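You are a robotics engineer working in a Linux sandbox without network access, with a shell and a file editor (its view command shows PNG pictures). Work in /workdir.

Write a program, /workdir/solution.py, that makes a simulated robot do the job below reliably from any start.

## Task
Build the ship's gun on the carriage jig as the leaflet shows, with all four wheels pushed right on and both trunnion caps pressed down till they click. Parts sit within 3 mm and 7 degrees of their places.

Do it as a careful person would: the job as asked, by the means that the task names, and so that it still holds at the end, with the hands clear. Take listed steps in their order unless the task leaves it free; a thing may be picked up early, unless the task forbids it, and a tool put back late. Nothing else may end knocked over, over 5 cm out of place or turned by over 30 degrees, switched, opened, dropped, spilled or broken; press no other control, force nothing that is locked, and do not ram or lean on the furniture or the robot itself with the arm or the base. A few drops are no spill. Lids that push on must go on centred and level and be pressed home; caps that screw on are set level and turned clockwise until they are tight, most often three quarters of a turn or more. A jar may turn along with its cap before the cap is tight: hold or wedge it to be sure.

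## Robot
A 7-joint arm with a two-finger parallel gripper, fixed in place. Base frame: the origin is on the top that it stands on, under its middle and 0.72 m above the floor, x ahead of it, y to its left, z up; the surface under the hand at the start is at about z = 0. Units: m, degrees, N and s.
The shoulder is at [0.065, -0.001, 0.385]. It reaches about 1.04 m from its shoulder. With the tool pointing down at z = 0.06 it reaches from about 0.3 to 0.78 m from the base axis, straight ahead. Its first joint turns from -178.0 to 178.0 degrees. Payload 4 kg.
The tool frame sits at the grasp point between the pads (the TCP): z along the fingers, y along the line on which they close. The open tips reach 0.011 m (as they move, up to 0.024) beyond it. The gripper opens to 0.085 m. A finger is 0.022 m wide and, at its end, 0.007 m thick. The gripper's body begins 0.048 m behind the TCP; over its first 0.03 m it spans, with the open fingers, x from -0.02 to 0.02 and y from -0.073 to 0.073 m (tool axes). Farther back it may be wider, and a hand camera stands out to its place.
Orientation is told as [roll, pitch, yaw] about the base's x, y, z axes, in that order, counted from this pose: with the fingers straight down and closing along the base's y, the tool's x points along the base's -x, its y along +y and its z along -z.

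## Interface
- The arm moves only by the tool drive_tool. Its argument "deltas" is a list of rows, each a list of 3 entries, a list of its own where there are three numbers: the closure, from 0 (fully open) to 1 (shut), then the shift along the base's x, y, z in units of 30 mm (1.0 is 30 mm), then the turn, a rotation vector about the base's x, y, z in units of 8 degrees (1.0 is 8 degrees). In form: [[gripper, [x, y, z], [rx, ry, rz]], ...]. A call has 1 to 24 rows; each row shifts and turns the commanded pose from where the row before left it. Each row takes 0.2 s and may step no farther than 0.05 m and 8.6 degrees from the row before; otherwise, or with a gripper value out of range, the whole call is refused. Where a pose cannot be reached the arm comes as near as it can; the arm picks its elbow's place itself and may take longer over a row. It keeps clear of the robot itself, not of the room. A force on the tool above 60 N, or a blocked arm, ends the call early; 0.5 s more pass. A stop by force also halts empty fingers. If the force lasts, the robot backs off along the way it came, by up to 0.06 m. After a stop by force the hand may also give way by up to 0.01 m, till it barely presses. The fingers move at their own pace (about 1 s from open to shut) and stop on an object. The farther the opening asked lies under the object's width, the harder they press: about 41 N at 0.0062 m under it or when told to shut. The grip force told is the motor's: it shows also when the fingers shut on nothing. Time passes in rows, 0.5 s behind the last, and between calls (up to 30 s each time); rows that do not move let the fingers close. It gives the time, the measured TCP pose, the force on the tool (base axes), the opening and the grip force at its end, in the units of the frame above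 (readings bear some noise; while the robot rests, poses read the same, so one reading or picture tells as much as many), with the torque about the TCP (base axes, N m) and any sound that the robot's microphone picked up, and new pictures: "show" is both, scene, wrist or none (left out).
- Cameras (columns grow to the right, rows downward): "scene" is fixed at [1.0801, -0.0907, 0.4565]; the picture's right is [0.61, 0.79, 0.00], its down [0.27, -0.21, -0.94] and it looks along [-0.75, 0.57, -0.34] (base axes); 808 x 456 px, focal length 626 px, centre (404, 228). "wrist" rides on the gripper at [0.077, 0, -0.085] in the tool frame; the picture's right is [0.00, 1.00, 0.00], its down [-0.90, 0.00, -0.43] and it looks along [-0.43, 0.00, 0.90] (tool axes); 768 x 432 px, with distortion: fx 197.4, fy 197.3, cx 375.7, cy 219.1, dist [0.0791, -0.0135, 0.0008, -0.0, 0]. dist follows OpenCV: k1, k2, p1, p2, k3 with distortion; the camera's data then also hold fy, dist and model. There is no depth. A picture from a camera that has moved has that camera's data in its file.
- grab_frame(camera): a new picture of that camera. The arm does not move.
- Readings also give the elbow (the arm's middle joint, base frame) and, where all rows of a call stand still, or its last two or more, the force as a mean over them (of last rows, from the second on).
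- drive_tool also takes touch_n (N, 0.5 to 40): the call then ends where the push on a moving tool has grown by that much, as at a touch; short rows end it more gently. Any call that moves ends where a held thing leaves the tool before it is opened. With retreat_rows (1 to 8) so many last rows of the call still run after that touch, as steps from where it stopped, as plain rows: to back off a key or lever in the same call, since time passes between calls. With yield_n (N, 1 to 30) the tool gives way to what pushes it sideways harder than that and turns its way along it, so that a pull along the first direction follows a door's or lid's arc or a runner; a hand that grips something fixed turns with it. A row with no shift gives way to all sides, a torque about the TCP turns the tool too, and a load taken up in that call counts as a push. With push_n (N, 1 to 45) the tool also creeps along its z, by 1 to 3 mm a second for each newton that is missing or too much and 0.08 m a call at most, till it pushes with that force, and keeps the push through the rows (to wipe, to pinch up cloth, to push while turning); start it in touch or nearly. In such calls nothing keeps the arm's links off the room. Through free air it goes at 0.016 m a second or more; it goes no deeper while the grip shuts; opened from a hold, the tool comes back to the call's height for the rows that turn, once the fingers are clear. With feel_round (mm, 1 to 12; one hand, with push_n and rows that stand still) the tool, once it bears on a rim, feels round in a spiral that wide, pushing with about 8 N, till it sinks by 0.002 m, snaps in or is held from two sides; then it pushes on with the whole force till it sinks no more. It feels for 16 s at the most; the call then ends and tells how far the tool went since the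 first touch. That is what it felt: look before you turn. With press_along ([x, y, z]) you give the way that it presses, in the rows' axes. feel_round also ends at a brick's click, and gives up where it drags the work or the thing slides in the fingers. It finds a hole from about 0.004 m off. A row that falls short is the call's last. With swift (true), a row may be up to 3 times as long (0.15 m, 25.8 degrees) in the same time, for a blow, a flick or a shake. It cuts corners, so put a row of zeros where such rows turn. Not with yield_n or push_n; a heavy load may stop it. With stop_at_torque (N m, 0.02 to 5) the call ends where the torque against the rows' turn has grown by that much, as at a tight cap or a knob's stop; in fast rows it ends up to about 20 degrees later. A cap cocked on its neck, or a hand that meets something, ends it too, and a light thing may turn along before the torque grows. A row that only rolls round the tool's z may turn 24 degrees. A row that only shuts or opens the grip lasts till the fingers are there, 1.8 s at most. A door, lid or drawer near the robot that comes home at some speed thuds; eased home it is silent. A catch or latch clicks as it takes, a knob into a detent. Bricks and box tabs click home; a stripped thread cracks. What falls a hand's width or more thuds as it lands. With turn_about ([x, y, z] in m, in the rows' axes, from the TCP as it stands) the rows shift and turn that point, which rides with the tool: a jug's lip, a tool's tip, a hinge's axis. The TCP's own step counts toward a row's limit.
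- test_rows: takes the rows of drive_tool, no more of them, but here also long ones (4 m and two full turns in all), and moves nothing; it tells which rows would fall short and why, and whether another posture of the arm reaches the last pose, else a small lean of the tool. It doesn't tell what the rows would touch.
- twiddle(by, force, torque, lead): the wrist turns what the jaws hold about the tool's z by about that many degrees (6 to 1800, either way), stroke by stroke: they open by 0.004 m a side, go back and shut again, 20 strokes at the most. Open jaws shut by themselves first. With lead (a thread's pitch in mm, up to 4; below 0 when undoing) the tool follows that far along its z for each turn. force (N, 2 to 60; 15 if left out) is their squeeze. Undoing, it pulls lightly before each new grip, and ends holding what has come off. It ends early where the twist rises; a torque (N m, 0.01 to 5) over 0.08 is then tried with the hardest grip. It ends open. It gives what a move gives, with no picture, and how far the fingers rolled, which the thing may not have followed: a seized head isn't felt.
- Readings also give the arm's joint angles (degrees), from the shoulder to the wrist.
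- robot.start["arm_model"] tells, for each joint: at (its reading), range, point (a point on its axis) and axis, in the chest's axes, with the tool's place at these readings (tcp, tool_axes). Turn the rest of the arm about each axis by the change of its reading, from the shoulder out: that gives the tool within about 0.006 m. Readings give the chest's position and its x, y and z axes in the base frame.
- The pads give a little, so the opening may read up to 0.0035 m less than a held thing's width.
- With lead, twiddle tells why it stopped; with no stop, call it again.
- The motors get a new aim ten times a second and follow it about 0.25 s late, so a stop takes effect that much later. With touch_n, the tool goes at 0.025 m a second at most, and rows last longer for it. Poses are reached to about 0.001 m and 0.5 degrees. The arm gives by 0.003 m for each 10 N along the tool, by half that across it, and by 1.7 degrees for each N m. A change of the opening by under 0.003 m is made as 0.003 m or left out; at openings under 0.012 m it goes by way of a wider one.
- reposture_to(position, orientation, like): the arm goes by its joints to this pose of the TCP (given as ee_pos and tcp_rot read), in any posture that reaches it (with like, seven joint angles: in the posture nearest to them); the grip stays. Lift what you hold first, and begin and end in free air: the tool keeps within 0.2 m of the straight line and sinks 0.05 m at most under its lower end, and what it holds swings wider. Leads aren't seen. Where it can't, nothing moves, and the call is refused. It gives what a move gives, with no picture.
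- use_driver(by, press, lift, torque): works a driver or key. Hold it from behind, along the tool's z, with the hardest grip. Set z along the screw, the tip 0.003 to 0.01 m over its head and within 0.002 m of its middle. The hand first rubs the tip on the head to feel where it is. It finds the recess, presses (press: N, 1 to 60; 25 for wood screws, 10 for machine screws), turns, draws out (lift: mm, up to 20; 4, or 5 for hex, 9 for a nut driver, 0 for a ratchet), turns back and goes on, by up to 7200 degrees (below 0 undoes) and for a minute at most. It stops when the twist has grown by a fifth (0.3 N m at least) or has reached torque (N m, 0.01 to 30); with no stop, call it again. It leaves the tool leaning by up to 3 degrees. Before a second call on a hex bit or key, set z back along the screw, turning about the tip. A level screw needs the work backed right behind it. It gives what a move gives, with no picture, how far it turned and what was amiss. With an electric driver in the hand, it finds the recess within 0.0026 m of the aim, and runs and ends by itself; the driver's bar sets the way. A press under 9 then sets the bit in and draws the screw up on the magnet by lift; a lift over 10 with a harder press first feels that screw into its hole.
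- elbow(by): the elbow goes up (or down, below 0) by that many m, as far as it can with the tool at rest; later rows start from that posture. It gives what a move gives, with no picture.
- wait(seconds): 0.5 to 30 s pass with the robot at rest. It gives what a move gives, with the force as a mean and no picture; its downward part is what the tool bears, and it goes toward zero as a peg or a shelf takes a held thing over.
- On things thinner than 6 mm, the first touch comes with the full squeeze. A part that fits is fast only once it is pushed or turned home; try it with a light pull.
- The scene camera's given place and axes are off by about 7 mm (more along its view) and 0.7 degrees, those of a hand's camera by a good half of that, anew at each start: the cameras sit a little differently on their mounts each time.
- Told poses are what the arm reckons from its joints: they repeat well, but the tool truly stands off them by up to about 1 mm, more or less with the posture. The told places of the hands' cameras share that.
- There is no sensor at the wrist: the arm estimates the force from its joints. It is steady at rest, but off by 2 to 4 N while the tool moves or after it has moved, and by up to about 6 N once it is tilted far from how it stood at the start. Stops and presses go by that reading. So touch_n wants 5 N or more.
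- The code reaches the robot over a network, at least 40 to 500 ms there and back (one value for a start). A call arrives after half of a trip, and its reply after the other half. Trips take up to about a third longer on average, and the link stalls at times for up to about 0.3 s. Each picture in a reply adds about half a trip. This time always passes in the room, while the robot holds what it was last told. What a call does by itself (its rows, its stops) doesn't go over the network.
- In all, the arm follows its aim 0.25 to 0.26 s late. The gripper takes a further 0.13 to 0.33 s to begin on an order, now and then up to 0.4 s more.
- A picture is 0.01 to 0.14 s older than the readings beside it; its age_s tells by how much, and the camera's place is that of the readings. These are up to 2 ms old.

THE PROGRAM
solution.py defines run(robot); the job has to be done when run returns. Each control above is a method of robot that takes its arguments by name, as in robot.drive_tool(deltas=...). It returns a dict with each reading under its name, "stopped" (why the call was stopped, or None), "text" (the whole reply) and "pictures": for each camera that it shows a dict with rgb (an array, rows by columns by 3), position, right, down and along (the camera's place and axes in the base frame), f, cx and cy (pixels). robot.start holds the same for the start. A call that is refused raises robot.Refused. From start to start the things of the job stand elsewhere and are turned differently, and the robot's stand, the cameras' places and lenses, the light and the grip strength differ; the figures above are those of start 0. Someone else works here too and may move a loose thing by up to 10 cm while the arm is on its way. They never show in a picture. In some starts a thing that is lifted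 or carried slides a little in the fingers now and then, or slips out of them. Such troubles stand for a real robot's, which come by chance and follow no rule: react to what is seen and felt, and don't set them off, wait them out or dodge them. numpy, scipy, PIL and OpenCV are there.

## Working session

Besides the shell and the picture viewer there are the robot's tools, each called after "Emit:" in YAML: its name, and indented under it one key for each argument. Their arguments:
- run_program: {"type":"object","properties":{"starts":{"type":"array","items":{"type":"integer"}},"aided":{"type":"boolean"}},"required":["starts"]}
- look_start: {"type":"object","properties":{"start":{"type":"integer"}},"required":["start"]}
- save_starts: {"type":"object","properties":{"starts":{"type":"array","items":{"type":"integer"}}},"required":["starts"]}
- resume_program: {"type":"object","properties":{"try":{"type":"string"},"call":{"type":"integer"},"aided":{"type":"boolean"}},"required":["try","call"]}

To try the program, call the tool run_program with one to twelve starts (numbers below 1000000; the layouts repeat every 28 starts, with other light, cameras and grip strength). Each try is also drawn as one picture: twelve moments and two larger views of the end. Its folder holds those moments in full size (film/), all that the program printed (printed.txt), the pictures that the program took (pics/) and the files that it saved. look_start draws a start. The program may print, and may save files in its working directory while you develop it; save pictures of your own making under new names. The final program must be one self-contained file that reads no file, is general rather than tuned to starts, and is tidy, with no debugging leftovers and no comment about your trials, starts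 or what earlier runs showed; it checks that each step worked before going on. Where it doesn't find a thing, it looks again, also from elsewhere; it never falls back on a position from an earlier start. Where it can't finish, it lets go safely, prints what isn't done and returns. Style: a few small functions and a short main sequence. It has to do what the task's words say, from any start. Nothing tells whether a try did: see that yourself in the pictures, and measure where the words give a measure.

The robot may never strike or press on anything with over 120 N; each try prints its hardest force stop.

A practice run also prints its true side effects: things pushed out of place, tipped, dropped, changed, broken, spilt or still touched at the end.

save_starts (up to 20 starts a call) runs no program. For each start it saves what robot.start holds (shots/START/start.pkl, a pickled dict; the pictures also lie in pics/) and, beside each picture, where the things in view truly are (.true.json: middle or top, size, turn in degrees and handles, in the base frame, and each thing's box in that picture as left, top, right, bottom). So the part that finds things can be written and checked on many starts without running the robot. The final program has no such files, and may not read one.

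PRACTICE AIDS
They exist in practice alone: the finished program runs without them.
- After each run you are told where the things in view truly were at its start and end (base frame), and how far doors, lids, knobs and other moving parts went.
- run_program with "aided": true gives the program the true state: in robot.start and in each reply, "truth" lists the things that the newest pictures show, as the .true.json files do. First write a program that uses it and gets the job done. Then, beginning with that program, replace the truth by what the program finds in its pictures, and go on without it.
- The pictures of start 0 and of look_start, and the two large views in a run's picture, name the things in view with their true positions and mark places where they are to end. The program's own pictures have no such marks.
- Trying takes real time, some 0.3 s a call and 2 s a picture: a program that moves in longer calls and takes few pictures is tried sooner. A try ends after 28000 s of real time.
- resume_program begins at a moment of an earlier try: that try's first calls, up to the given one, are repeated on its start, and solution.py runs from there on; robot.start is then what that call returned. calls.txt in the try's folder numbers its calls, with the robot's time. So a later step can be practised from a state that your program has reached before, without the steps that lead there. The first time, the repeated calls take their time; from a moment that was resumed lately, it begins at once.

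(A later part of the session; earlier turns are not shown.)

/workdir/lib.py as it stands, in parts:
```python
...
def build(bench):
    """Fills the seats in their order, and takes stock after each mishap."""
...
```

Emit:
run_program:
  starts: [0,1,6,7]
  aided: true

```text
start 0: the program ran to its end; ended at 885 s after 587 calls; force stops 0; side effects: none; picture: runs/018_start0/film.png
truly, at the start (base frame, m): axletree middle [0.356, 0.075, 0.019], turned -58.0 degrees; carriage cheek middle [0.28, 0.184, 0.036], turned 90.0 degrees; axletree middle [0.445, 0.237, 0.019], turned 39.0 degrees; carriage cheek middle [0.335, 0.184, 0.036], turned 90.0 degrees; carriage wheel middle [0.43, 0.54, 0.024], turned 90.0 degrees; carriage wheel middle [0.379, 0.625, 0.024], turned -86.0 degrees; carriage wheel middle [0.485, 0.54, 0.024], turned 90.0 degrees; carriage wheel middle [0.529, 0.627, 0.024], turned 49.0 degrees; quoin middle [0.474, 0.393, 0.021], turned -6.0 degrees; gun barrel middle [0.31, 0.623, 0.028], turned 90.0 degrees; trunnion cap middle [0.43, 0.675, 0.021], turned 90.0 degrees; trunnion cap middle [0.485, 0.675, 0.021], turned 90.0 degrees; gun carriage leaflet middle [0.076, 0.475, 0.133], turned 99.0 degrees; carriage jig middle [0.355, 0.4, 0.027], turned 90.0 degrees; gun carriage board middle [0.39, 0.4, 0.014], turned 90.0 degrees
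truly, at the end (base frame, m): axletree middle [0.352, 0.352, 0.044], turned -91.0 degrees; carriage cheek middle [0.373, 0.395, 0.071], turned 89.0 degrees; axletree middle [0.353, 0.44, 0.044], turned 89.0 degrees; carriage cheek middle [0.333, 0.396, 0.071], turned 89.0 degrees; carriage wheel middle [0.387, 0.352, 0.043], turned 89.0 degrees; carriage wheel middle [0.388, 0.44, 0.043], turned 89.0 degrees; carriage wheel middle [0.318, 0.441, 0.043], turned 89.0 degrees; carriage wheel middle [0.317, 0.353, 0.044], turned -91.0 degrees; quoin middle [0.353, 0.347, 0.06], turned 89.0 degrees; gun barrel middle [0.353, 0.426, 0.087], turned 89.0 degrees; trunnion cap middle [0.374, 0.432, 0.096], turned -91.0 degrees; trunnion cap middle [0.333, 0.433, 0.096], turned -90.0 degrees; carriage jig middle [0.353, 0.396, 0.027], turned 89.0 degrees; gun carriage board middle [0.39, 0.4, 0.014], turned 90.0 degrees; gun carriage leaflet middle [0.076, 0.475, 0.133], turned 99.0 degrees
5 -0.6] [-0.8 -5.5 15.5]
499 p129   jig [ 0.2 -0.1 -0.1] 0.58 (0, 0, 0)
499 p129   check left trunnion cap [0.4 0.0 0.5 1.3 0.3 0.7] 0.56
499 p129 regrip trunnion cap 4.12 [ -6.6   0.0 -29.6   0.0  15.0   0.0] 23 23
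515 p132 picked trunnion cap [-0.3  0.0  0.3 -0.2 -0.0 -0.2] 8.80 40.80
516 p133   kept [ 0.3 -0.9  0.1  0.3  0.2 -0.1] 0.45 slid [-2.6 -0.7  3.7  0.2 -2.3 -0.2] 0.42 TRUE [ 0.6  0.0 -0.0 -0.2]
519 p134   kept [-1.2  0.7 -0.1  0.0 -1.0 -0.1] 0.54 slid [-5.1  1.0  4.8 -0.1 -5.3 -0.1] 0.81 TRUE [-1.2  0.7  0.4 -0.1]
526 p136 regrip trunnion cap 3.34 [  0.0   0.0 -30.5   0.0   0.0   0.0] 23 23
533 p139 replan
533 p139 plan right trunnion cap 1.99 [  0.0  -5.0 -25.6   0.0   0.0 -90.0] 48 48
549 p142 picked trunnion cap [ 0.1  0.2 -0.3 -0.1 -0.1 -0.0] 33.90 40.70
550 p143   kept [-0.1 -0.8 -0.0  0.2 -0.2 -0.0] 0.80 slid [-0.7 -0.7  0.7  0.1 -0.7 -0.1] 0.80 TRUE [-0.0 -0.6 -0.3 -0.1]
553 p144   kept [-0.4  0.5 -0.1  0.2 -0.2 -0.1] 0.80 slid [ 0.0  0.5 -0.7  0.1  1.0 -0.2] 0.80 TRUE [-0.8  0.7  0.8 -0.2]
555 p145   kept [ 0.0 -0.2 -0.1 -0.1  0.0  0.1] 0.82 slid [ 1.2 -0.2 -1.5 -0.0  0.5  0.1] 0.83 TRUE [ 0.8 -0.5 -0.3 -0.1]
555 p145   jig [ 0.1 -0.1 -0.0] 0.44 (0, 0, 0)
558 p145   at [-0.3 -0.1  7.2] [-2.5  1.8 -2.0]
559 p145   at [ 0.4 -0.5  1.3] [-2.0  1.3  4.8]
570 p145   press 3 [1.2 0.4 0.2] [-1.2 -0.6  8.0]
571 p145   press 5 [1.1 0.6 0.1] [-1.3 -1.1  9.8]
572 p145 HEARD 'snap'
572 p145   press 7 [ 1.3  0.4 -0.6] [-2.6 -3.3 13.6]
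577 p147   jig [0.1 0.1 0.1] 0.52 (0, 0, 0)
577 p147   check right trunnion cap [ 0.1 -0.6  0.7  1.1  0.1 -0.4] 0.54
585 p151   jig [ 0.1 -0.3 -0.2] 0.48 (0, 0, 0)
585 p151   check right cheek [-0.1 -0.4  0.5 -0.2  0.2 -0.1] 0.50
585 p151   check left cheek [ 0.1  0.1  0.2 -0.3 -0.0  0.0] 0.56
585 p151   check barrel [ 1.0 -0.1  0.3  2.0 -0.2 -0.1] 0.45
585 p151   check left trunnion cap [ 0.1  0.4  0.3 -0.4  0.2  0.5] 0.59
585 p151   check right trunnion cap [ 0.1 -0.4  0.4 -0.6  0.2 -0.4] 0.70
585 p151   check rear axletree [-0.8 -0.2 -1.2 -0.8  0.5  0.7] 0.25
585 p151   check front axletree [ 0.1  0.1 -0.5  0.1 -0.0  0.3] 0.38
585 p151   check rear right wheel [-0.1 -0.0 -0.2  0.0  0.0 -0.2] 0.67
585 p151   check front left wheel [-0.0  0.1  0.2 -0.2  0.0  0.1] 0.69
585 p151   check rear left wheel [-0.1 -0.0 -0.0  0.3  0.0 -0.1] 0.73
585 p151   check front right wheel [-0.1  0.0 -0.4 -0.8  0.0 -0.7] 0.70
585 p151   check quoin [ 0.1 -0.3  0.3 -0.0  0.0 -0.3] 0.30
The gun is built.
real 831 cpu 88 calls 587 pics 151

start 1: the program ran to its end; ended at 923 s after 571 calls; force stops 0; side effects: none; picture: runs/018_start1/film.png
truly, at the start (base frame, m): axletree middle [0.391, 0.503, 0.019], turned -40.0 degrees; carriage cheek middle [0.18, 0.234, 0.036], turned 90.0 degrees; axletree middle [0.299, 0.277, 0.019], turned -155.0 degrees; carriage cheek middle [0.235, 0.234, 0.036], turned 90.0 degrees; carriage wheel middle [0.31, 0.613, 0.024], turned -84.0 degrees; carriage wheel middle [0.292, 0.709, 0.024], turned -23.0 degrees; carriage wheel middle [0.424, 0.615, 0.024], turned -64.0 degrees; carriage wheel middle [0.385, 0.652, 0.024], turned 90.0 degrees; quoin middle [0.402, 0.38, 0.021], turned 40.0 degrees; gun barrel middle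 [0.21, 0.674, 0.028], turned 90.0 degrees; trunnion cap middle [0.33, 0.725, 0.021], turned 90.0 degrees; trunnion cap middle [0.385, 0.725, 0.021], turned 90.0 degrees; gun carriage board middle [0.29, 0.45, 0.014], turned 90.0 degrees
truly, at the end (base frame, m): axletree middle [0.255, 0.406, 0.044], turned -90.0 degrees; carriage cheek middle [0.275, 0.449, 0.071], turned 90.0 degrees; axletree middle [0.255, 0.494, 0.044], turned 90.0 degrees; carriage cheek middle [0.235, 0.449, 0.071], turned 90.0 degrees; carriage wheel middle [0.29, 0.494, 0.043], turned 90.0 degrees; carriage wheel middle [0.22, 0.494, 0.043], turned -90.0 degrees; carriage wheel middle [0.22, 0.406, 0.044], turned -90.0 degrees; carriage wheel middle [0.29, 0.406, 0.044], turned -90.0 degrees; quoin middle [0.255, 0.4, 0.06], turned 90.0 degrees; gun barrel middle [0.255, 0.48, 0.087], turned 90.0 degrees; trunnion cap middle [0.33, 0.725, 0.021], turned 90.0 degrees; trunnion cap middle [0.385, 0.725, 0.021], turned 90.0 degrees; gun carriage board middle [0.29, 0.45, 0.014], turned 90.0 degrees; carriage jig middle [0.255, 0.45, 0.027], turned 90.0 degrees; gun carriage leaflet middle [-0.034, 0.551, 0.133], turned 91.0 degrees
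check left cheek [ 0.2  0.4  0.1  0.6 -0.0  0.3] 0.63
526 p146   check barrel [ 1.2  0.2  0.0 -2.7 -0.5 -0.1] 0.38
526 p146   check front axletree [ 0.3 -0.2 -0.8 -0.8 -0.4 -0.5] 0.57
526 p146   check rear axletree [-0.7 -0.1 -1.0 -0.7  0.3  0.7] 0.33
526 p146   check rear right wheel [-0.1 -0.1 -0.3 -0.4  0.0 -0.3] 0.77
526 p146   check front left wheel [ 0.0  0.0  0.0 -0.1  0.0  0.1] 0
526 p146   check rear left wheel [ 0.1 -0.2  0.2  0.3  0.0 -0.1] 0.74
526 p146   check front right wheel [-0.0 -0.2 -0.5 -0.1  0.0 -0.1] 0.81
526 p146 ['jig', 'cheek*', 'cheek*', 'barrel*', 'trunnion cap', 'trunnion cap', 'axletree*', 'axletree*', 'wheel*', 'wheel*', 'wheel*', 'wheel*', 'quoin']
there is no way to take the quoin
548 p156   jig [0.0 0.0 0.0] 0.58 (0, 0, 0)
548 p156   check right cheek [ 0.3  0.2  0.1  0.4 -0.2 -0.1] 0.71
548 p156   check left cheek [ 0.2  0.2 -0.0  0.3 -0.0  0.3] 0.62
548 p156   check barrel [ 1.3  0.3 -0.3 -2.2 -0.4 -0.1] 0.42
548 p156   check front axletree [ 0.2 -0.2 -1.1 -1.2 -0.1 -0.3] 0.58
548 p156   check rear axletree [-0.0 -0.1 -0.7 -0.5  0.3 -0.4] 0.37
548 p156   check rear right wheel [-0.1 -0.1 -0.3 -0.4  0.0 -0.4] 0.78
548 p156   check front left wheel [ 0.0 -0.0  0.0 -0.0  0.0 -0.0] 0
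548 p156   check rear left wheel [ 0.0 -0.1  0.0  0.4 -0.0  0.1] 0.75
548 p156   check front right wheel [-0.0 -0.2 -0.5 -0.3  0.0 -0.3] 0.80
548 p156 ['jig', 'cheek*', 'cheek*', 'barrel*', 'trunnion cap', 'trunnion cap', 'axletree*', 'axletree*', 'wheel*', 'wheel*', 'wheel*', 'wheel*', 'quoin']
there is no way to take the quoin
570 p166   jig [-0.0  0.0 -0.0] 0.57 (0, 0, 0)
570 p166   check right cheek [ 0.3  0.1  0.0  0.3 -0.2 -0.1] 0.71
570 p166   check left cheek [ 0.3  0.3  0.0  0.4 -0.1  0.3] 0.62
570 p166   check barrel [ 1.2  0.3 -0.2 -2.6 -0.5 -0.1] 0.42
570 p166   check front axletree [-0.2 -0.2 -1.2 -1.3  0.3 -0.1] 0.54
570 p166   check rear axletree [-0.1 -0.1 -1.0 -0.8 -0.4 -0.1] 0.40
570 p166   check rear right wheel [-0.2 -0.1 -0.4 -0.5  0.0 -0.1] 0.77
570 p166   check front left wheel [ 0.0 -0.1  0.1  0.0 -0.0  0.0] 0
570 p166   check rear left wheel [ 0.0  0.0 -0.1  0.6 -0.0  0.3] 0.75
570 p166   check front right wheel [-0.1 -0.2 -0.4 -0.3  0.0 -0.2] 0.78
570 p166 ['jig', 'cheek*', 'cheek*', 'barrel*', 'trunnion cap', 'trunnion cap', 'axletree*', 'axletree*', 'wheel*', 'wheel*', 'wheel*', 'wheel*', 'quoin']
the quoin could not be fitted
Not fitted: quoin, left trunnion cap, right trunnion cap
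real 736 cpu 106 calls 571 pics 166

start 6: the program ran to its end; ended at 775 s after 397 calls; force stops 0; side effects: none; picture: runs/018_start6/film.png
truly, at the start (base frame, m): axletree middle [0.342, 0.311, 0.019], turned 31.0 degrees; carriage cheek middle [0.13, 0.234, 0.036], turned 90.0 degrees; axletree middle [0.225, 0.281, 0.019], turned 177.0 degrees; carriage cheek middle [0.185, 0.234, 0.036], turned 90.0 degrees; carriage wheel middle [0.28, 0.59, 0.024], turned 90.0 degrees; carriage wheel middle [0.28, 0.652, 0.024], turned 90.0 degrees; carriage wheel middle [0.335, 0.59, 0.024], turned 90.0 degrees; carriage wheel middle [0.335, 0.652, 0.024], turned 90.0 degrees; quoin middle [0.426, 0.361, 0.012], turned 38.0 degrees; gun barrel middle [0.16, 0.673, 0.028], turned 90.0 degrees; trunnion cap middle [0.28, 0.725, 0.021], turned 90.0 degrees; trunnion cap middle [0.335, 0.725, 0.021], turned 90.0 degrees; carriage jig middle [0.205, 0.45, 0.027], turned 90.0 degrees; gun carriage leaflet middle [-0.081, 0.559, 0.133], turned 86.0 degrees; gun carriage board middle [0.24, 0.45, 0.014], turned 90.0 degrees
truly, at the end (base frame, m): axletree middle [0.211, 0.525, 0.044], turned 87.0 degrees; carriage cheek middle [0.31, 0.27, 0.036], turned 0.0 degrees; axletree middle [0.206, 0.438, 0.044], turned 87.0 degrees; carriage cheek middle [0.188, 0.482, 0.071], turned 87.0 degrees; carriage wheel middle [0.28, 0.59, 0.025], turned 90.0 degrees; carriage wheel middle [0.28, 0.652, 0.025], turned 90.0 degrees; carriage wheel middle [0.335, 0.59, 0.025], turned 90.0 degrees; carriage wheel middle [0.335, 0.652, 0.025], turned 90.0 degrees; quoin middle [0.426, 0.361, 0.012], turned 38.0 degrees; gun barrel middle [0.16, 0.674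, 0.028], turned 90.0 degrees; trunnion cap middle [0.28, 0.725, 0.021], turned 90.0 degrees; trunnion cap middle [0.335, 0.725, 0.021], turned 90.0 degrees; carriage jig middle [0.208, 0.482, 0.027], turned 87.0 degrees; gun carriage board middle [0.24, 0.45, 0.014], turned 90.0 degrees; gun carriage leaflet middle [-0.081, 0.559, 0.133], turned 86.0 degrees
  5.1]
149 p41    at [-0.1 -0.6  0.0] [-0.2 -1.1  5.1]
155 p43    jig [-0.1 -0.5  0.5] 0.68 (0, 0, 0)
155 p43    check rear axletree [-0.1  0.1  0.1  0.1 -0.0 -0.0] 0.79
155 p43  plan left cheek 0.09 [-14.0   0.0 -43.5   0.0   0.0 180.0] 23 23
172 p46  picked cheek [ 0.3  0.1  0.4 -0.1  0.0 -0.0] 8.80 36.20
173 p47    kept [ 0.0 -0.7 -0.1 -0.3 -0.2  0.0] 0.63 slid [ 0.1 -0.7 -0.4 -0.3 -0.1  0.0] 0.64 TRUE [ 0.0 -1.0 -0.8 -0.1]
176 p48    kept [-0.1  0.1  0.0  0.3 -0.3  0.2] 0.38 slid [-0.2  0.3  3.9  0.4  0.0  0.1] 0.69 TRUE [ 0.1  0.0  4.2 -0.3]
178 p49    kept [ 0.1 -0.0 -0.2 -0.0 -0.1 -0.1] 0.67 slid [ 0.4 -0.0 -0.7 -0.0  0.1 -0.1] 0.70 TRUE [ 0.3 -0.0 -0.3  0.7]
178 p49    jig [-0.2  0.1 -0.2] 0.59 (0, 0, 0)
185 p49    at [-0.6 -0.4 11.2] [ 0.2  1.1 -1.0]
186 p49    at [-0.6 -0.5 -0.1] [-1.4  1.2  4.9]
192 p51    jig [ 0.1 -0.5  0.3] 0.63 (0, 0, 0)
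192 p51    check left cheek [-0.3 -0.4  0.1  0.0  0.0 -0.1] 0.74
192 p51  plan right cheek 0.39 [-14.6   0.0 -43.4  12.6   0.0 179.6] 23 23
205 p54  picked cheek [ 0.2 -0.1 -0.1 -0.0  0.2  0.1] 8.80 36.70
206 p55    kept [-0.1 -0.5 -0.2 -0.4 -0.2  0.0] 0.63 slid [ 0.0 -0.5 -0.5 -0.3 -0.0 -0.0] 0.66 TRUE [-0.1 -0.8 -0.8  0.9]
209 p56    kept [ 0.0 -0.0  0.0  0.4  0.2 -0.2] 0.63 slid [ 0.0 -0.0 -0.1  0.4  0.2 -0.3] 0.63 TRUE [ 0.4 -0.4 -0.3  0.9]
211 p57    kept [-0.2  0.0 -0.1  0.0  0.0  0.0] 0.63 slid [-0.2 -0.0 -0.3 -0.0  0.2  0.0] 0.63 TRUE [ 0.5  0.5 -0.9  0.6]
211 p57    jig [ 0.9 -2.2 -3.2] 0.09 (-12, -12, -8)
the jig is not where it was
213 p58    kept [-0.7  0.5 -0.0  0.0  0.1  0.1] 0.75 slid [-0.8  0.5  0.1  0.0  0.2  0.1] 0.75 TRUE [-1.1  0.6 -0.3 -0.3]
242 p70    jig [ 1.0 -2.2 -3.1] 0.09 (-12, -12, -8)
the jig is not where it was
264 p80    jig [ 1.0 -2.2 -3.1] 0.09 (-12, -12, -8)
the jig is not where it was
286 p90    jig [ 1.1 -2.2 -3.0] 0.09 (-12, -12, -8)
the jig is not where it was
308 p100   jig [ 1.6 -2.3 -3.1] 0.09 (-12, -12, -8)
the jig is not where it was
330 p110   jig [ 1.4 -2.3 -3.0] 0.09 (-12, -12, -8)
the jig is not where it was
352 p120   jig [ 1.5 -2.3 -3.0] 0.09 (-12, -12, -8)
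the jig is not where it was
374 p130   jig [ 1.5 -2.3 -2.9] 0.09 (-12, -12, -8)
the jig is not where it was
396 p140   jig [ 1.5 -2.3 -3.1] 0.09 (-12, -12, -8)
the jig is not where it was
the right cheek could not be fitted
Not fitted: right cheek, front right wheel, rear right wheel, front left wheel, rear left wheel, quoin, barrel, left trunnion cap, right trunnion cap
real 696 cpu 206 calls 397 pics 140

start 7: the program ran to its end; ended at 924 s after 600 calls; force stops 0; side effects: none; picture: runs/018_start7/film.png
truly, at the start (base frame, m): axletree middle [0.362, 0.24, 0.019], turned 67.0 degrees; carriage cheek middle [0.18, 0.234, 0.036], turned 90.0 degrees; axletree middle [0.274, 0.154, 0.019], turned 172.0 degrees; carriage cheek middle [0.235, 0.234, 0.036], turned 90.0 degrees; carriage wheel middle [0.33, 0.59, 0.024], turned 90.0 degrees; carriage wheel middle [0.275, 0.686, 0.024], turned -108.0 degrees; carriage wheel middle [0.385, 0.59, 0.024], turned 90.0 degrees; carriage wheel middle [0.416, 0.66, 0.024], turned 86.0 degrees; quoin middle [0.445, 0.241, 0.021], turned -147.0 degrees; gun barrel middle [0.21, 0.673, 0.028], turned 90.0 degrees; trunnion cap middle [0.33, 0.725, 0.021], turned 90.0 degrees; trunnion cap middle [0.385, 0.725, 0.021], turned 90.0 degrees; gun carriage leaflet middle [-0.033, 0.433, 0.133], turned 91.0 degrees; carriage jig middle [0.255, 0.45, 0.027], turned 90.0 degrees; gun carriage board middle [0.29, 0.45, 0.014], turned 90.0 degrees
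truly, at the end (base frame, m): axletree middle [0.255, 0.494, 0.044], turned 90.0 degrees; carriage cheek middle [0.275, 0.45, 0.071], turned 90.0 degrees; axletree middle [0.255, 0.406, 0.044], turned 90.0 degrees; carriage cheek middle [0.235, 0.45, 0.071], turned 90.0 degrees; carriage wheel middle [0.29, 0.494, 0.043], turned 90.0 degrees; carriage wheel middle [0.22, 0.494, 0.043], turned 90.0 degrees; carriage wheel middle [0.29, 0.406, 0.044], turned -90.0 degrees; carriage wheel middle [0.22, 0.406, 0.044], turned -90.0 degrees; quoin middle [0.255, 0.401, 0.06], turned 90.0 degrees; gun barrel middle [0.255, 0.48, 0.087], turned 90.0 degrees; trunnion cap middle [0.33, 0.725, 0.021], turned 90.0 degrees; trunnion cap middle [0.385, 0.725, 0.021], turned 90.0 degrees; gun carriage board middle [0.29, 0.45, 0.014], turned 90.0 degrees; carriage jig middle [0.255, 0.45, 0.027], turned 90.0 degrees; gun carriage leaflet middle [-0.033, 0.433, 0.133], turned 91.0 degrees
  check rear axletree [-0.4  0.1  0.7  1.4  0.1  0.4] 0.37
554 p168   check front right wheel [-0.3 -0.1 -0.5 -0.1  0.0 -0.4] 0.78
554 p168   check rear right wheel [-0.1 -0.1 -0.2  0.0  0.0 -0.2] 0.80
554 p168   check rear left wheel [-0.1 -0.1 -0.3  0.2 -0.0  0.1] 0.72
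554 p168   check front axletree [ 0.1  0.2  0.8  1.2  0.5 -0.7] 0.28
554 p168 ['jig', 'cheek*', 'cheek*', 'barrel*', 'quoin*', 'trunnion cap', 'trunnion cap', 'axletree*', 'wheel*', 'wheel*', 'wheel*', 'axletree*', 'wheel*']
there is no way to take the trunnion cap
577 p178   jig [-0.1  0.1 -0.1] 0.56 (0, 0, 0)
577 p178   check right cheek [ 0.2  0.1  0.0  0.4 -0.1 -0.1] 0.74
577 p178   check left cheek [ 0.2  0.3  0.1 -0.2 -0.0  0.0] 0.65
577 p178   check barrel [ 1.2  0.2 -0.1 -2.6 -0.3 -0.2] 0.48
577 p178   check quoin [ 0.2 -0.2  0.1 -0.3 -1.6 -0.4] 0.58
577 p178   check rear axletree [ 0.0 -0.2 -1.2 -0.8 -0.6 -0.0] 0.38
577 p178   check front right wheel [-0.1 -0.2 -0.5 -0.4  0.0 -0.3] 0.79
577 p178   check rear right wheel [-0.0 -0.1 -0.5 -0.5  0.0 -0.0] 0.80
577 p178   check rear left wheel [-0.0 -0.0 -0.2  0.5  0.0 -0.3] 0.72
577 p178   check front axletree [ 0.1 -0.2 -1.0 -0.7 -0.4 -0.3] 0.42
577 p178   check front left wheel [ 0.2 -0.1 -0.3 -0.4  0.0 -0.4] 0.51
577 p178 ['jig', 'cheek*', 'cheek*', 'barrel*', 'quoin*', 'trunnion cap', 'trunnion cap', 'axletree*', 'wheel*', 'wheel*', 'wheel*', 'axletree*', 'wheel*']
there is no way to take the trunnion cap
599 p188   jig [-0.0 -0.0  0.0] 0.55 (0, 0, 0)
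599 p188   check right cheek [ 0.3  0.0 -0.1  0.3 -0.1 -0.2] 0.74
599 p188   check left cheek [ 0.3  0.3 -0.0 -0.3 -0.2 -0.1] 0.65
599 p188   check barrel [ 1.2  0.2 -0.2 -2.3 -0.2 -0.2] 0.49
599 p188   check quoin [ 0.3 -0.1  0.2  0.1 -2.0 -0.5] 0.60
599 p188   check rear axletree [-0.1 -0.5 -1.6 -2.0 -0.3  0.4] 0.34
599 p188   check front right wheel [-0.1 -0.2 -0.5 -0.3  0.0 -0.1] 0.80
599 p188   check rear right wheel [-0.0 -0.1 -0.5 -0.6  0.0 -0.1] 0.78
599 p188   check rear left wheel [ 0.1  0.1 -0.3  0.7  0.0 -0.1] 0.73
599 p188   check front axletree [-0.4 -0.1 -0.8 -0.5  0.3  0.3] 0.44
599 p188   check front left wheel [ 0.2 -0.2 -0.1 -0.0  0.0 -0.3] 0.47
599 p188 ['jig', 'cheek*', 'cheek*', 'barrel*', 'quoin*', 'trunnion cap', 'trunnion cap', 'axletree*', 'wheel*', 'wheel*', 'wheel*', 'axletree*', 'wheel*']
there is no way to take the trunnion cap
the left trunnion cap could not be fitted
Not fitted: left trunnion cap, right trunnion cap
real 751 cpu 111 calls 600 pics 188
```

```bash
cd /workdir
for s in 0; do grep -v '  check\|   jig \[-\?0\| jig \[ 0' runs/018_start$s/printed.txt | cut -c4-175 | head -150; done
```

```text
 p11  ['jig', 'cheek', 'cheek', 'barrel', 'quoin', 'trunnion cap', 'trunnion cap', 'axletree', 'axletree', 'wheel', 'wheel', 'wheel', 'wheel']
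 p11  plan front axletree 0.72 [  0.0   0.0 -36.3   0.0   0.0 -90.0] 28 28
 p14  picked axletree [-0.3  0.1 -0.4 -0.2 -0.1 -0.1] 14.10 40.60
 p15    kept [ 0.2  0.6  0.0  0.1 -0.2 -0.0] 0.63 slid [ 0.1  0.6  0.2  0.1 -0.5 -0.0] 0.64 TRUE [ 0.4  1.0  0.1 -0.2]
 p16    kept [ 0.3 -0.4  0.0  0.1 -0.0  0.1] 0.56 slid [ 0.4 -0.4 -0.0  0.2 -0.1  0.1] 0.57 TRUE [ 0.5 -0.6  0.5 -0.1]
 p17    kept [-0.3 -0.4 -0.2 -0.1 -0.5 -0.0] 0.60 slid [ 0.2 -0.5 -1.1 -0.2  0.1  0.0] 0.63 TRUE [-0.1 -0.2 -0.9 -0.2]
 p17    at [ 0.3 -0.1 11.8] [0.0 2.2 1.1]
 p17    at [0.3 0.3 2.2] [-3.0 -1.3  7.4]
 p18    kept [ 0.2  0.0  0.0 -0.1  0.3  0.0] 0.62 slid [ 0.2  0.0 -0.1 -0.1  0.4  0.0] 0.61 TRUE [ 0.5  0.3 -0.2  0.7]
 p18    at [-0.3 -0.9 11.8] [-2.0  0.5 -1.3]
 p18    at [-0.1 -1.0  0.2] [-3.6  0.3  6.1]
 p18    at [-0.1 -1.0  0.2] [-3.6  0.3  6.1]
 p20  plan rear axletree 0.72 [  0.0   0.0 -36.3   0.0   0.0 -90.0] 28 28
 p23  picked axletree [-0.7  0.1  0.3  0.2 -0.1  0.1] 14.10 40.50
 p24    kept [ 0.1 -0.9  0.0 -0.3 -0.3  0.2] 0.70 slid [-0.1 -0.8  0.4 -0.3 -0.7  0.2] 0.69 TRUE [-0.1 -0.2  0.1 -0.2]
 p25    kept [ 0.8  0.6  0.2 -0.4  1.1 -0.2] 0.44 slid [-0.3  0.7  2.7 -0.1 -0.5 -0.2] 0.57 TRUE [ 0.4  0.7  2.0 -0.1]
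 p26    kept [-0.2 -0.1  0.1 -0.4 -0.0  0.1] 0.52 slid [-1.2 -0.0  2.0 -0.1 -1.3  0.1] 0.61 TRUE [-1.0 -0.1  2.4  0.6]
 p26    at [ 0.2  0.2 11.7] [-1.1  1.3 -1.0]
 p26    at [ 0.1 -0.4  2.1] [-3.2 -0.2 10.4]
 p27    kept [ 0.1  0.4  0.1  0.5  0.2 -0.0] 0.50 slid [-0.9  0.4  2.2  0.5 -1.2  0.0] 0.59 TRUE [-0.7  0.8  1.7  0.9]
 p27    at [ 0.3  0.2 11.3] [-1.7  2.7 -2.1]
 p27    at [-0.3 -0.6  2.3] [-2.9  2.5  0.1]
 p27    at [-0.1 -0.6  2.0] [2.6 5.8 6.3]
 p28    kept [-0.4 -0.0  0.1  0.0  0.2  0.1] 0.55 slid [-1.1  0.0  1.3  0.1 -0.3  0.1] 0.57 TRUE [-1.4 -0.2  1.6  0.4]
 p28    jig [-2.7  2.2 -0.6] 0.65 (0, 0, 0)
 p28    at [ 0.0 -0.3 11.6] [-1.0 -0.1  0.3]
 p28    at [-0.6 -0.4  8.0] [-2.8 -0.3  0.4]
 p28  !! [0.3515, 0.3517, 0.0723] [-1.8, 1.2, 0.1] stopped in row 4: it sank and bears again, or is held from two sides; the commanded pose i 
 p28    at [-1.5 -0.1  1.4] [-1.8  1.2  0.1]
 p30    jig [-1.2  0.3 -0.1] 0.76 (0, 0, 0)
 p30  plan left cheek 0.00 [-14.0   0.0 -43.5   0.0   0.0 180.0] 23 23
 p33  picked cheek [ 0.1  0.1 -0.2 -0.2  0.1 -0.2] 8.80 40.40
 p34    kept [ 0.1 -0.9  0.0 -0.3 -0.1 -0.0] 0.69 slid [ 0.2 -0.9  0.0 -0.3 -0.2 -0.0] 0.70 TRUE [ 0.3 -0.4 -0.4  0.8]
 p35    kept [-0.2  0.3 -0.1  0.2 -0.1  0.1] 0.66 slid [-0.2  0.3 -0.1  0.2 -0.1  0.0] 0.66 TRUE [ 0.3  0.0 -0.5 -0.1]
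 p36    kept [ 0.2 -0.5 -0.0  0.1 -0.0 -0.0] 0.68 slid [ 0.4 -0.5 -0.3  0.1  0.0 -0.1] 0.68 TRUE [ 0.5 -0.7 -0.7  0.7]
 p36    at [-0.7  0.2 11.4] [-0.9  2.8 -0.7]
 p36    at [-0.5  0.2 -0.2] [-1.4 -0.3  5.4]
 p38  plan right cheek 0.00 [-14.0   0.0 -43.5   0.0   0.0 180.0] 23 23
 p41  picked cheek [ 0.3  0.3 -0.0 -0.1 -0.1 -0.1] 8.80 40.90
 p42    kept [ 0.0 -0.5 -0.1 -0.2 -0.1  0.0] 0.65 slid [ 0.1 -0.5 -0.2 -0.1 -0.1  0.0] 0.65 TRUE [ 0.1 -0.2 -0.5 -0.1]
 p43    kept [-0.4 -0.0 -0.2  0.0 -0.3  0.0] 0.59 slid [-0.3 -0.0 -0.7 -0.0  0.0  0.0] 0.66 TRUE [-0.2 -0.5 -0.4 -0.2]
 p44    kept [ 0.6 -0.2  0.2  0.0  0.4 -0.1] 0.66 slid [ 0.9 -0.2 -0.0  0.1  0.4 -0.1] 0.66 TRUE [ 1.1 -0.8 -0.2  0.8]
 p44    at [ 0.1 -0.0 11.7] [-2.3  1.4 -0.7]
 p44    at [ 0.3 -0.5  0.1] [-2.8 -1.0  4.6]
 p46  plan front right wheel 1.89 [ -0.0   8.8 -15.3   7.9  -7.9  89.8] 45 45
 p49  picked wheel [-0.2 -0.0  0.2 -0.1 -0.2  0.1] 30.70 41.00
 p50    kept [ 0.0  0.7 -0.1 -0.1  0.3 -0.0] 0.50 slid [ 0.8  0.6 -0.7 -0.1  2.2 -0.2] 0.50 TRUE [ 0.1  1.0 -0.7  0.9]
 p51    kept [-0.7 -1.1 -0.4  0.1 -0.2  0.1] 0.61 slid [-0.6 -1.1 -0.7  0.1  0.7  0.1] 0.63 TRUE [-0.9 -0.6 -0.1  0.8]
 p52    kept [ 0.4 -0.1  0.1  0.0  0.4  0.0] 0.70 slid [ 0.8 -0.2 -0.3  0.0  0.4  0.1] 0.71 TRUE [-0.3 -0.1  0.3  0.7]
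 p52    at [  0.2 -16.7   0.1] [-0.6  2.2  1.1]
 p53    at [-0.3 -1.5  0.3] [ 1.8  1.2 -0.3]
 p55  plan rear right wheel 2.30 [  0.0  -6.0 -16.6   0.0   0.0 -90.0] 45 45
 p58  picked wheel [ 0.3 -0.2  0.1 -0.1  0.2 -0.0] 30.70 40.70
 p59    kept [ 0.2 -0.0  0.0  0.0  0.2 -0.0] 0.63 slid [ 0.8 -0.0 -0.5  0.0  0.6  0.1] 0.63 TRUE [ 0.1  0.1 -0.3  0.9]
 p60    kept [ 0.1 -0.4  0.0  0.1  0.2 -0.1] 0.83 slid [-0.1 -0.4  0.3  0.0  0.5 -0.1] 0.83 TRUE [-0.2 -0.6  0.8  1.3]
 p61    kept [ 0.2  0.1 -0.0 -0.0  0.3 -0.0] 0.78 slid [ 0.6  0.1 -0.5 -0.0  0.0 -0.1] 0.80 TRUE [-0.3  0.3  0.4  1.1]
 p61    at [  0.0 -16.2  -0.5] [-2.0  1.8 -0.3]
 p62    at [ 0.9 -0.9 -0.0] [ 4.0  0.4 -0.2]
 p64  plan front left wheel 2.48 [ -0.0   9.2 -17.8   7.9   7.9 -89.8] 45 45
 p67  picked wheel [-0.1  0.2 -0.1 -0.1 -0.3 -0.0] 30.70 40.60
 p68    kept [-0.1 -0.3 -0.2  0.0  0.4  0.0] 0.68 slid [ 0.3 -0.4 -0.6  0.0  0.7  0.1] 0.67 TRUE [ 0.0 -0.5 -0.6  0.9]
 p69    kept [-0.0 -0.2 -0.1 -0.0  0.3  0.2] 0.69 slid [ 0.3 -0.2 -0.6 -0.0  0.1  0.2] 0.68 TRUE [0.0 0.2 0.5 0.7]
 p70    kept [ 0.5  0.4  0.1 -0.1  0.0  0.2] 0.59 slid [ 0.7  0.3 -0.2 -0.1 -0.1  0.4] 0.61 TRUE [0.0 0.9 0.2 0.9]
 p70    at [ 0.2 16.5  0.3] [-2.9  0.1 -0.6]
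 p71    at [-0.3 -0.6  0.5] [-4.6  1.5  0.1]
 p73  plan rear left wheel 3.30 [ -0.0   9.2 -17.8   7.9   7.9 -89.8] 45 45
 p76  picked wheel [ 0.2  0.3 -0.5  0.1 -0.2 -0.0] 32.00 40.70
 p77    kept [-0.4  0.1 -0.1  0.0 -0.1 -0.1] 0.75 slid [-0.1  0.1 -0.7  0.0 -0.4 -0.2] 0.75 TRUE [ -0.4  -0.2   0.4 -16.7]
 p78    kept [-0.6  0.5 -0.0 -0.1 -0.7  0.0] 0.26 slid [-0.9 -0.8 -3.8  0.1  9.6  0.2] 0.77 TRUE [-1.6 -0.7 -2.7 29.6]
 p79    kept [ 0.2  0.9  0.2 -0.1 -0.3  0.2] 0.74 slid [ 0.0  0.9  0.3 -0.1 -0.4  0.2] 0.75 TRUE [-1.1  1.1  1.5 28.9]
 p79    at [-0.1 16.7  0.2] [-1.8  1.7 -1.1]
 p80    at [ 0.0 -0.8  0.6] [-5.5  0.2  2.5]
 p82  plan quoin 0.60 [ 11.0   0.0 -37.2   0.0   0.0 180.0] 36 36
 p85  picked quoin [ 0.5  0.1 -0.2 -0.4  0.1 -0.1] 22.10 41.00
 p86    kept [ 0.3 -0.0 -0.0  0.2  0.1 -0.0] 0.85 slid [ 0.4 -0.0 -0.2  0.2 -0.6 -0.1] 0.83 TRUE [ 0.4  0.4 -0.3 -0.4]
 p86  !! [0.4282, 0.3758, 0.1422] [-2.0, 1.5, -1.7] stopped in row 8: the held thing left the tool; the commanded pose is now the measured one 
 quoin slipped out of the fingers
 p96  ['jig', 'cheek*', 'cheek*', 'barrel', 'trunnion cap', 'trunnion cap', 'axletree*', 'axletree*', 'wheel*', 'wheel*', 'wheel*', 'wheel*', 'quoin']
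 p96  plan quoin 0.60 [ 11.0   0.0 -37.2   0.0   0.0 180.0] 36 36
 p99  picked quoin [-0.1 -0.4 -0.2  0.1 -0.1 -0.3] 22.10 41.10
 p100   kept [ 0.6 -0.1 -0.1  0.1  0.1 -0.1] 0.83 slid [ 0.9 -0.2 -0.7 -0.0 -0.8 -0.1] 0.86 TRUE [ 0.6  0.2 -0.4 -0.1]
 p101   kept [ 0.9 -0.3 -0.1 -0.2  0.7 -0.1] 0.76 slid [ 1.3 -0.3 -0.6 -0.2 -0.2 -0.1] 0.78 TRUE [ 0.4  0.3 -0.2 -0.1]
 p102   kept [ 0.2 -0.4  0.1  0.0 -0.3 -0.0] 0.81 slid [ 0.2 -0.4 -0.2 -0.0 -1.6 -0.0] 0.81 TRUE [-0.3 -0.5  0.9  0.7]
 p102   at [-0.2  0.4 19.5] [-2.5  1.7 -0.1]
 p102   at [ 0.3 -0.4  0.6] [-3.3 -2.8  5.9]
 p104 plan barrel 0.32 [ 59.5   0.0 -16.0   0.0   0.0 180.0] 40.50 40.50
 p107 picked barrel [-0.9  0.4  0.6  0.2 -0.1  0.1] 27.20 41.20
 p108   kept [-0.1 -0.4 -1.1 -0.1  0.9  0.1] 0.57 slid [-0.0 -0.5 -1.6  0.0  1.1  0.1] 0.57 TRUE [ 0.2 -0.1  0.2 -4.8]
 p109   kept [-0.3  0.1  0.7 -0.1 -0.6 -0.1] 0.55 slid [-0.5  0.2  1.1  0.1 -0.6 -0.1] 0.56 TRUE [-0.1 -0.0  0.9  4.9]
 p110   kept [-0.1 -0.2  0.2  0.2 -0.1 -0.1] 0.51 slid [-0.4 -0.3  0.4  0.1 -0.0  0.0] 0.51 TRUE [-0.4 -0.5  0.6  4.9]
 p110   at [ 0.0  0.1 16.8] [-1.1  1.3 -2.2]
 p110   at [ 0.0 -0.5  0.6] [-1.4  0.0  4.9]
 p112 regrip trunnion cap 6.07 [ 10.0   0.0 -28.5 -35.9  -0.0 176.4] 23 23
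 p114 replan
 p114 regrip trunnion cap 5.51 [ -6.6   0.0 -29.6   0.0  15.0   0.0] 23 23
 p117 picked trunnion cap [-0.8  0.3  0.9  0.0 -0.1 -0.2] 8.80 41.10
 p118   kept [-0.1 -0.6  0.0  0.1 -0.1  0.0] 0.63 slid [-1.6 -0.5  1.3 -0.0  1.5  0.1] 0.66 TRUE [ 0.2 -0.1 -0.0 -0.0]
 p119   kept [-1.0  0.7 -0.1 -0.0 -0.7  0.0] 0.58 slid [-3.2  0.8  2.5 -0.2 -2.2  0.2] 0.69 TRUE [-0.3  0.9 -0.6  0.7]
 p121 plan left trunnion cap 1.99 [  0.0  -5.0 -25.6   0.0   0.0  90.0] 48 48
 p124 picked trunnion cap [-0.3 -0.3 -0.1 -0.1 -0.0 -0.1] 33.90 41.00
 p125   kept [-0.2 -0.6  0.0  0.1 -0.4 -0.0] 0.77 slid [-0.6 -0.6  0.6  0.2 -1.2 -0.0] 0.77 TRUE [-0.2 -0.1 -0.5 -0.0]
 p126   kept [-0.6  0.4 -0.1 -0.0 -0.3 -0.0] 0.73 slid [-1.4  0.5  1.0 -0.0  0.4 -0.1] 0.74 TRUE [-0.0  0.2 -0.5 -0.2]
 p127   kept [ 0.9  0.1  0.2  0.1  0.6 -0.0] 0.76 slid [ 0.2  0.1  1.2  0.1  0.6 -0.0] 0.75 TRUE [ 0.8  0.5  1.1 -0.2]
 p127   at [0.1 0.3 7.4] [-2.4  0.2 -1.3]
 p127   at [ 0.2 -0.4  1.1] [-5.0 -1.1  8.3]
 p127   press 3 [0.4 0.4 0.7] [ 1.6 -1.1  6.4]
 p127   press 5 [0.6 0.4 0.6] [ 1.3 -0.4  9.5]
 p127   press 7 [0.9 0.8 0.4] [ 0.4 -3.2 13.9]
 p127 HEARD 'snap'
 p127   press 9 [ 1.4  0.5 -0.6] [-0.8 -5.5 15.5]
 p129 regrip trunnion cap 4.12 [ -6.6   0.0 -29.6   0.0  15.0   0.0] 23 23
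 p132 picked trunnion cap [-0.3  0.0  0.3 -0.2 -0.0 -0.2] 8.80 40.80
 p133   kept [ 0.3 -0.9  0.1  0.3  0.2 -0.1] 0.45 slid [-2.6 -0.7  3.7  0.2 -2.3 -0.2] 0.42 TRUE [ 0.6  0.0 -0.0 -0.2]
 p134   kept [-1.2  0.7 -0.1  0.0 -1.0 -0.1] 0.54 slid [-5.1  1.0  4.8 -0.1 -5.3 -0.1] 0.81 TRUE [-1.2  0.7  0.4 -0.1]
 p136 regrip trunnion cap 3.34 [  0.0   0.0 -30.5   0.0   0.0   0.0] 23 23
 p139 replan
 p139 plan right trunnion cap 1.99 [  0.0  -5.0 -25.6   0.0   0.0 -90.0] 48 48
 p142 picked trunnion cap [ 0.1  0.2 -0.3 -0.1 -0.1 -0.0] 33.90 40.70
 p143   kept [-0.1 -0.8 -0.0  0.2 -0.2 -0.0] 0.80 slid [-0.7 -0.7  0.7  0.1 -0.7 -0.1] 0.80 TRUE [-0.0 -0.6 -0.3 -0.1]
 p144   kept [-0.4  0.5 -0.1  0.2 -0.2 -0.1] 0.80 slid [ 0.0  0.5 -0.7  0.1  1.0 -0.2] 0.80 TRUE [-0.8  0.7  0.8 -0.2]
 p145   kept [ 0.0 -0.2 -0.1 -0.1  0.0  0.1] 0.82 slid [ 1.2 -0.2 -1.5 -0.0  0.5  0.1] 0.83 TRUE [ 0.8 -0.5 -0.3 -0.1]
 p145   at [-0.3 -0.1  7.2] [-2.5  1.8 -2.0]
 p145   at [ 0.4 -0.5  1.3] [-2.0  1.3  4.8]
 p145   press 3 [1.2 0.4 0.2] [-1.2 -0.6  8.0]
 p145   press 5 [1.1 0.6 0.1] [-1.3 -1.1  9.8]
 p145 HEARD 'snap'
 p145   press 7 [ 1.3  0.4 -0.6] [-2.6 -3.3 13.6]
 gun is built.
l 831 cpu 88 calls 587 pics 151
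```

```bash
cd /workdir && for s in 1 6 7; do echo == $s; grep -v '  check\|  at \|kept\|picked\|   jig \[-\?0\| jig \[ 0' runs/018_start$s/printed.txt | cut -c1-175 | head -28; done; grep -h 'check quoin' runs/018_start1/printed.txt; grep -h 'HEARD' runs/018*/printed.txt
```

```text
== 1
 24 p11  ['jig', 'cheek', 'cheek', 'barrel', 'quoin', 'trunnion cap', 'trunnion cap', 'axletree', 'axletree', 'wheel', 'wheel', 'wheel', 'wheel']
 24 p11  plan front axletree 0.72 [  0.0   0.0 -36.3   0.0   0.0 -90.0] 28 28
the front axletree is not in its place
 83 p29  ['jig', 'cheek', 'cheek', 'barrel', 'quoin', 'trunnion cap', 'trunnion cap', 'axletree', 'axletree', 'wheel', 'wheel', 'wheel', 'wheel']
 83 p29  plan front axletree 0.56 [  0.0   0.0 -38.0   0.0   0.0 -90.0] 28 28
117 p37  plan rear axletree 0.72 [  0.0   0.0 -36.3   0.0   0.0 -90.0] 28 28
152 p45  plan left cheek 0.00 [-14.0   0.0 -43.5   0.0   0.0 180.0] 23 23
180 p53  plan right cheek 0.18 [-14.0   0.0 -43.5   0.0   0.0 180.0] 23 23
208 p61  plan front right wheel 1.89 [ -0.0   8.8 -15.3   7.9  -7.9  89.8] 45 45
247 p70  plan rear right wheel 2.34 [ -0.0   9.2 -17.8   7.9  -7.9  89.8] 45 45
290 p79  plan front left wheel 1.83 [ -0.0   8.8 -15.3   7.9   7.9 -89.8] 45 45
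325 p88  plan rear left wheel 2.31 [ -0.0   9.2 -17.8   7.9   7.9 -89.8] 45 45
360 p97  plan quoin 0.60 [ 11.0   0.0 -37.2   0.0   0.0 180.0] 36 36
the fingers missed the quoin
405 p110   lost quoin 0.00
405 p110 ['jig', 'cheek*', 'cheek*', 'barrel', 'trunnion cap', 'trunnion cap', 'axletree*', 'axletree*', 'wheel*', 'wheel*', 'wheel*', 'wheel*', 'quoin']
405 p110 plan quoin 0.60 [ 11.0   0.0 -37.2   0.0   0.0 180.0] 36 36
442 p118 plan barrel 0.32 [ 59.5   0.0 -16.0   0.0   0.0 180.0] 40.50 40.50
there is no way to take the trunnion cap
504 p136 ['jig', 'cheek*', 'cheek*', 'barrel*', 'trunnion cap', 'trunnion cap', 'axletree*', 'axletree*', 'wheel*', 'wheel*', 'wheel*', 'wheel*', 'quoin']
there is no way to take the quoin
526 p146 ['jig', 'cheek*', 'cheek*', 'barrel*', 'trunnion cap', 'trunnion cap', 'axletree*', 'axletree*', 'wheel*', 'wheel*', 'wheel*', 'wheel*', 'quoin']
there is no way to take the quoin
548 p156 ['jig', 'cheek*', 'cheek*', 'barrel*', 'trunnion cap', 'trunnion cap', 'axletree*', 'axletree*', 'wheel*', 'wheel*', 'wheel*', 'wheel*', 'quoin']
there is no way to take the quoin
570 p166 ['jig', 'cheek*', 'cheek*', 'barrel*', 'trunnion cap', 'trunnion cap', 'axletree*', 'axletree*', 'wheel*', 'wheel*', 'wheel*', 'wheel*', 'quoin']
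the quoin could not be fitted
Not fitted: quoin, left trunnion cap, right trunnion cap
== 6
 23 p11  ['jig', 'cheek', 'cheek', 'barrel', 'quoin', 'trunnion cap', 'trunnion cap', 'axletree', 'axletree', 'wheel', 'wheel', 'wheel', 'wheel']
 23 p11  plan front axletree 0.72 [  0.0   0.0 -36.3   0.0   0.0 -90.0] 28 28
 68 p20    jig [-1.0  0.2 -0.1] 0.75 (0, 0, 0)
 68 p20  plan rear axletree 1.04 [  0.0   0.0 -38.0   0.0   0.0 -90.0] 28 28
 93 p24  !! [0.2171, 0.3261, 0.1172] [-1.5, 0.3, -1.0] stopped in row 6: the held thing left the tool; the commanded pose is now the measured one 
the axletree slipped out of the fingers
115 p34  ['jig', 'cheek', 'cheek', 'barrel', 'quoin', 'trunnion cap', 'trunnion cap', 'axletree*', 'wheel', 'wheel', 'wheel', 'wheel', 'axletree']
115 p34  plan rear axletree 0.84 [  0.0   0.0 -38.0   0.0   0.0 -90.0] 28 28
155 p43  plan left cheek 0.09 [-14.0   0.0 -43.5   0.0   0.0 180.0] 23 23
192 p51  plan right cheek 0.39 [-14.6   0.0 -43.4  12.6   0.0 179.6] 23 23
the jig is not where it was
242 p70    jig [ 1.0 -2.2 -3.1] 0.09 (-12, -12, -8)
the jig is not where it was
264 p80    jig [ 1.0 -2.2 -3.1] 0.09 (-12, -12, -8)
the jig is not where it was
286 p90    jig [ 1.1 -2.2 -3.0] 0.09 (-12, -12, -8)
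the jig is not where it was
308 p100   jig [ 1.6 -2.3 -3.1] 0.09 (-12, -12, -8)
the jig is not where it was
330 p110   jig [ 1.4 -2.3 -3.0] 0.09 (-12, -12, -8)
the jig is not where it was
352 p120   jig [ 1.5 -2.3 -3.0] 0.09 (-12, -12, -8)
the jig is not where it was
374 p130   jig [ 1.5 -2.3 -2.9] 0.09 (-12, -12, -8)
the jig is not where it was
396 p140   jig [ 1.5 -2.3 -3.1] 0.09 (-12, -12, -8)
the jig is not where it was
the right cheek could not be fitted
== 7
 24 p11  ['jig', 'cheek', 'cheek', 'barrel', 'quoin', 'trunnion cap', 'trunnion cap', 'axletree', 'axletree', 'wheel', 'wheel', 'wheel', 'wheel']
 24 p11  plan front axletree 0.72 [  0.0   0.0 -36.3   0.0   0.0 -90.0] 28 28
 29 p13    lost axletree 0.00
the axletree is not where it was
 51 p23  ['jig', 'cheek', 'cheek', 'barrel', 'quoin', 'trunnion cap', 'trunnion cap', 'axletree', 'wheel', 'wheel', 'wheel', 'wheel', 'axletree']
 51 p23  plan front axletree 0.72 [  0.0   0.0 -36.3   0.0   0.0 -90.0] 28 28
 93 p31  plan rear axletree 1.23 [  0.0   0.0 -36.3   0.0   0.0 -90.0] 28 28
135 p40  plan left cheek 0.00 [-14.0   0.0 -43.5   0.0   0.0 180.0] 23 23
170 p48  plan right cheek 0.19 [-14.0   0.0 -43.5   0.0   0.0 180.0] 23 23
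206 p56  plan front right wheel 2.56 [ -0.0   9.2 -17.8   7.9  -7.9  89.8] 45 45
247 p65  plan rear right wheel 2.31 [ -0.0   9.2 -17.8   7.9  -7.9  89.8] 45 45
280 p74  plan front left wheel 2.78 [ -0.0   8.8 -15.3   7.9   7.9 -89.8] 45 45
320 p83  plan rear left wheel 2.83 [  0.0  -6.0 -16.6   0.0   0.0 -90.0] 45 45
no clear way
342 p93    lost wheel 0
376 p109 ['jig', 'cheek*', 'cheek*', 'barrel', 'quoin', 'trunnion cap', 'trunnion cap', 'axletree*', 'wheel*', 'wheel*', 'wheel', 'axletree*', 'wheel*']
376 p109 plan rear left wheel 2.83 [  0.0  -6.0 -16.6   0.0   0.0 -90.0] 45 45
414 p118 plan quoin 2.77 [ 11.0   0.0 -37.2   0.0   0.0   0.0] 36 36
447 p126 plan barrel 0.31 [ 59.5   0.0 -16.0   0.0   0.0 180.0] 40.50 40.50
there is no way to take the trunnion cap
502 p144 ['jig', 'cheek*', 'cheek*', 'barrel*', 'quoin*', 'trunnion cap', 'trunnion cap', 'axletree*', 'wheel*', 'wheel*', 'wheel*', 'axletree*', 'wheel*']
there is no way to take the trunnion cap
524 p154   lost wheel 0
554 p168 ['jig', 'cheek*', 'cheek*', 'barrel*', 'quoin*', 'trunnion cap', 'trunnion cap', 'axletree*', 'wheel*', 'wheel*', 'wheel*', 'axletree*', 'wheel*']
there is no way to take the trunnion cap
577 p178 ['jig', 'cheek*', 'cheek*', 'barrel*', 'quoin*', 'trunnion cap', 'trunnion cap', 'axletree*', 'wheel*', 'wheel*', 'wheel*', 'axletree*', 'wheel*']
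there is no way to take the trunnion cap
599 p188 ['jig', 'cheek*', 'cheek*', 'barrel*', 'quoin*', 'trunnion cap', 'trunnion cap', 'axletree*', 'wheel*', 'wheel*', 'wheel*', 'axletree*', 'wheel*']
442 p118   check quoin [ 0.1  0.3  0.6 -0.1  0.0 -0.0] 0.70
504 p136   check quoin [ 0.4  0.3  0.9  0.1 -6.2 -0.3] 0.51
494 p127 HEARD 'snap'
572 p145 HEARD 'snap'
```

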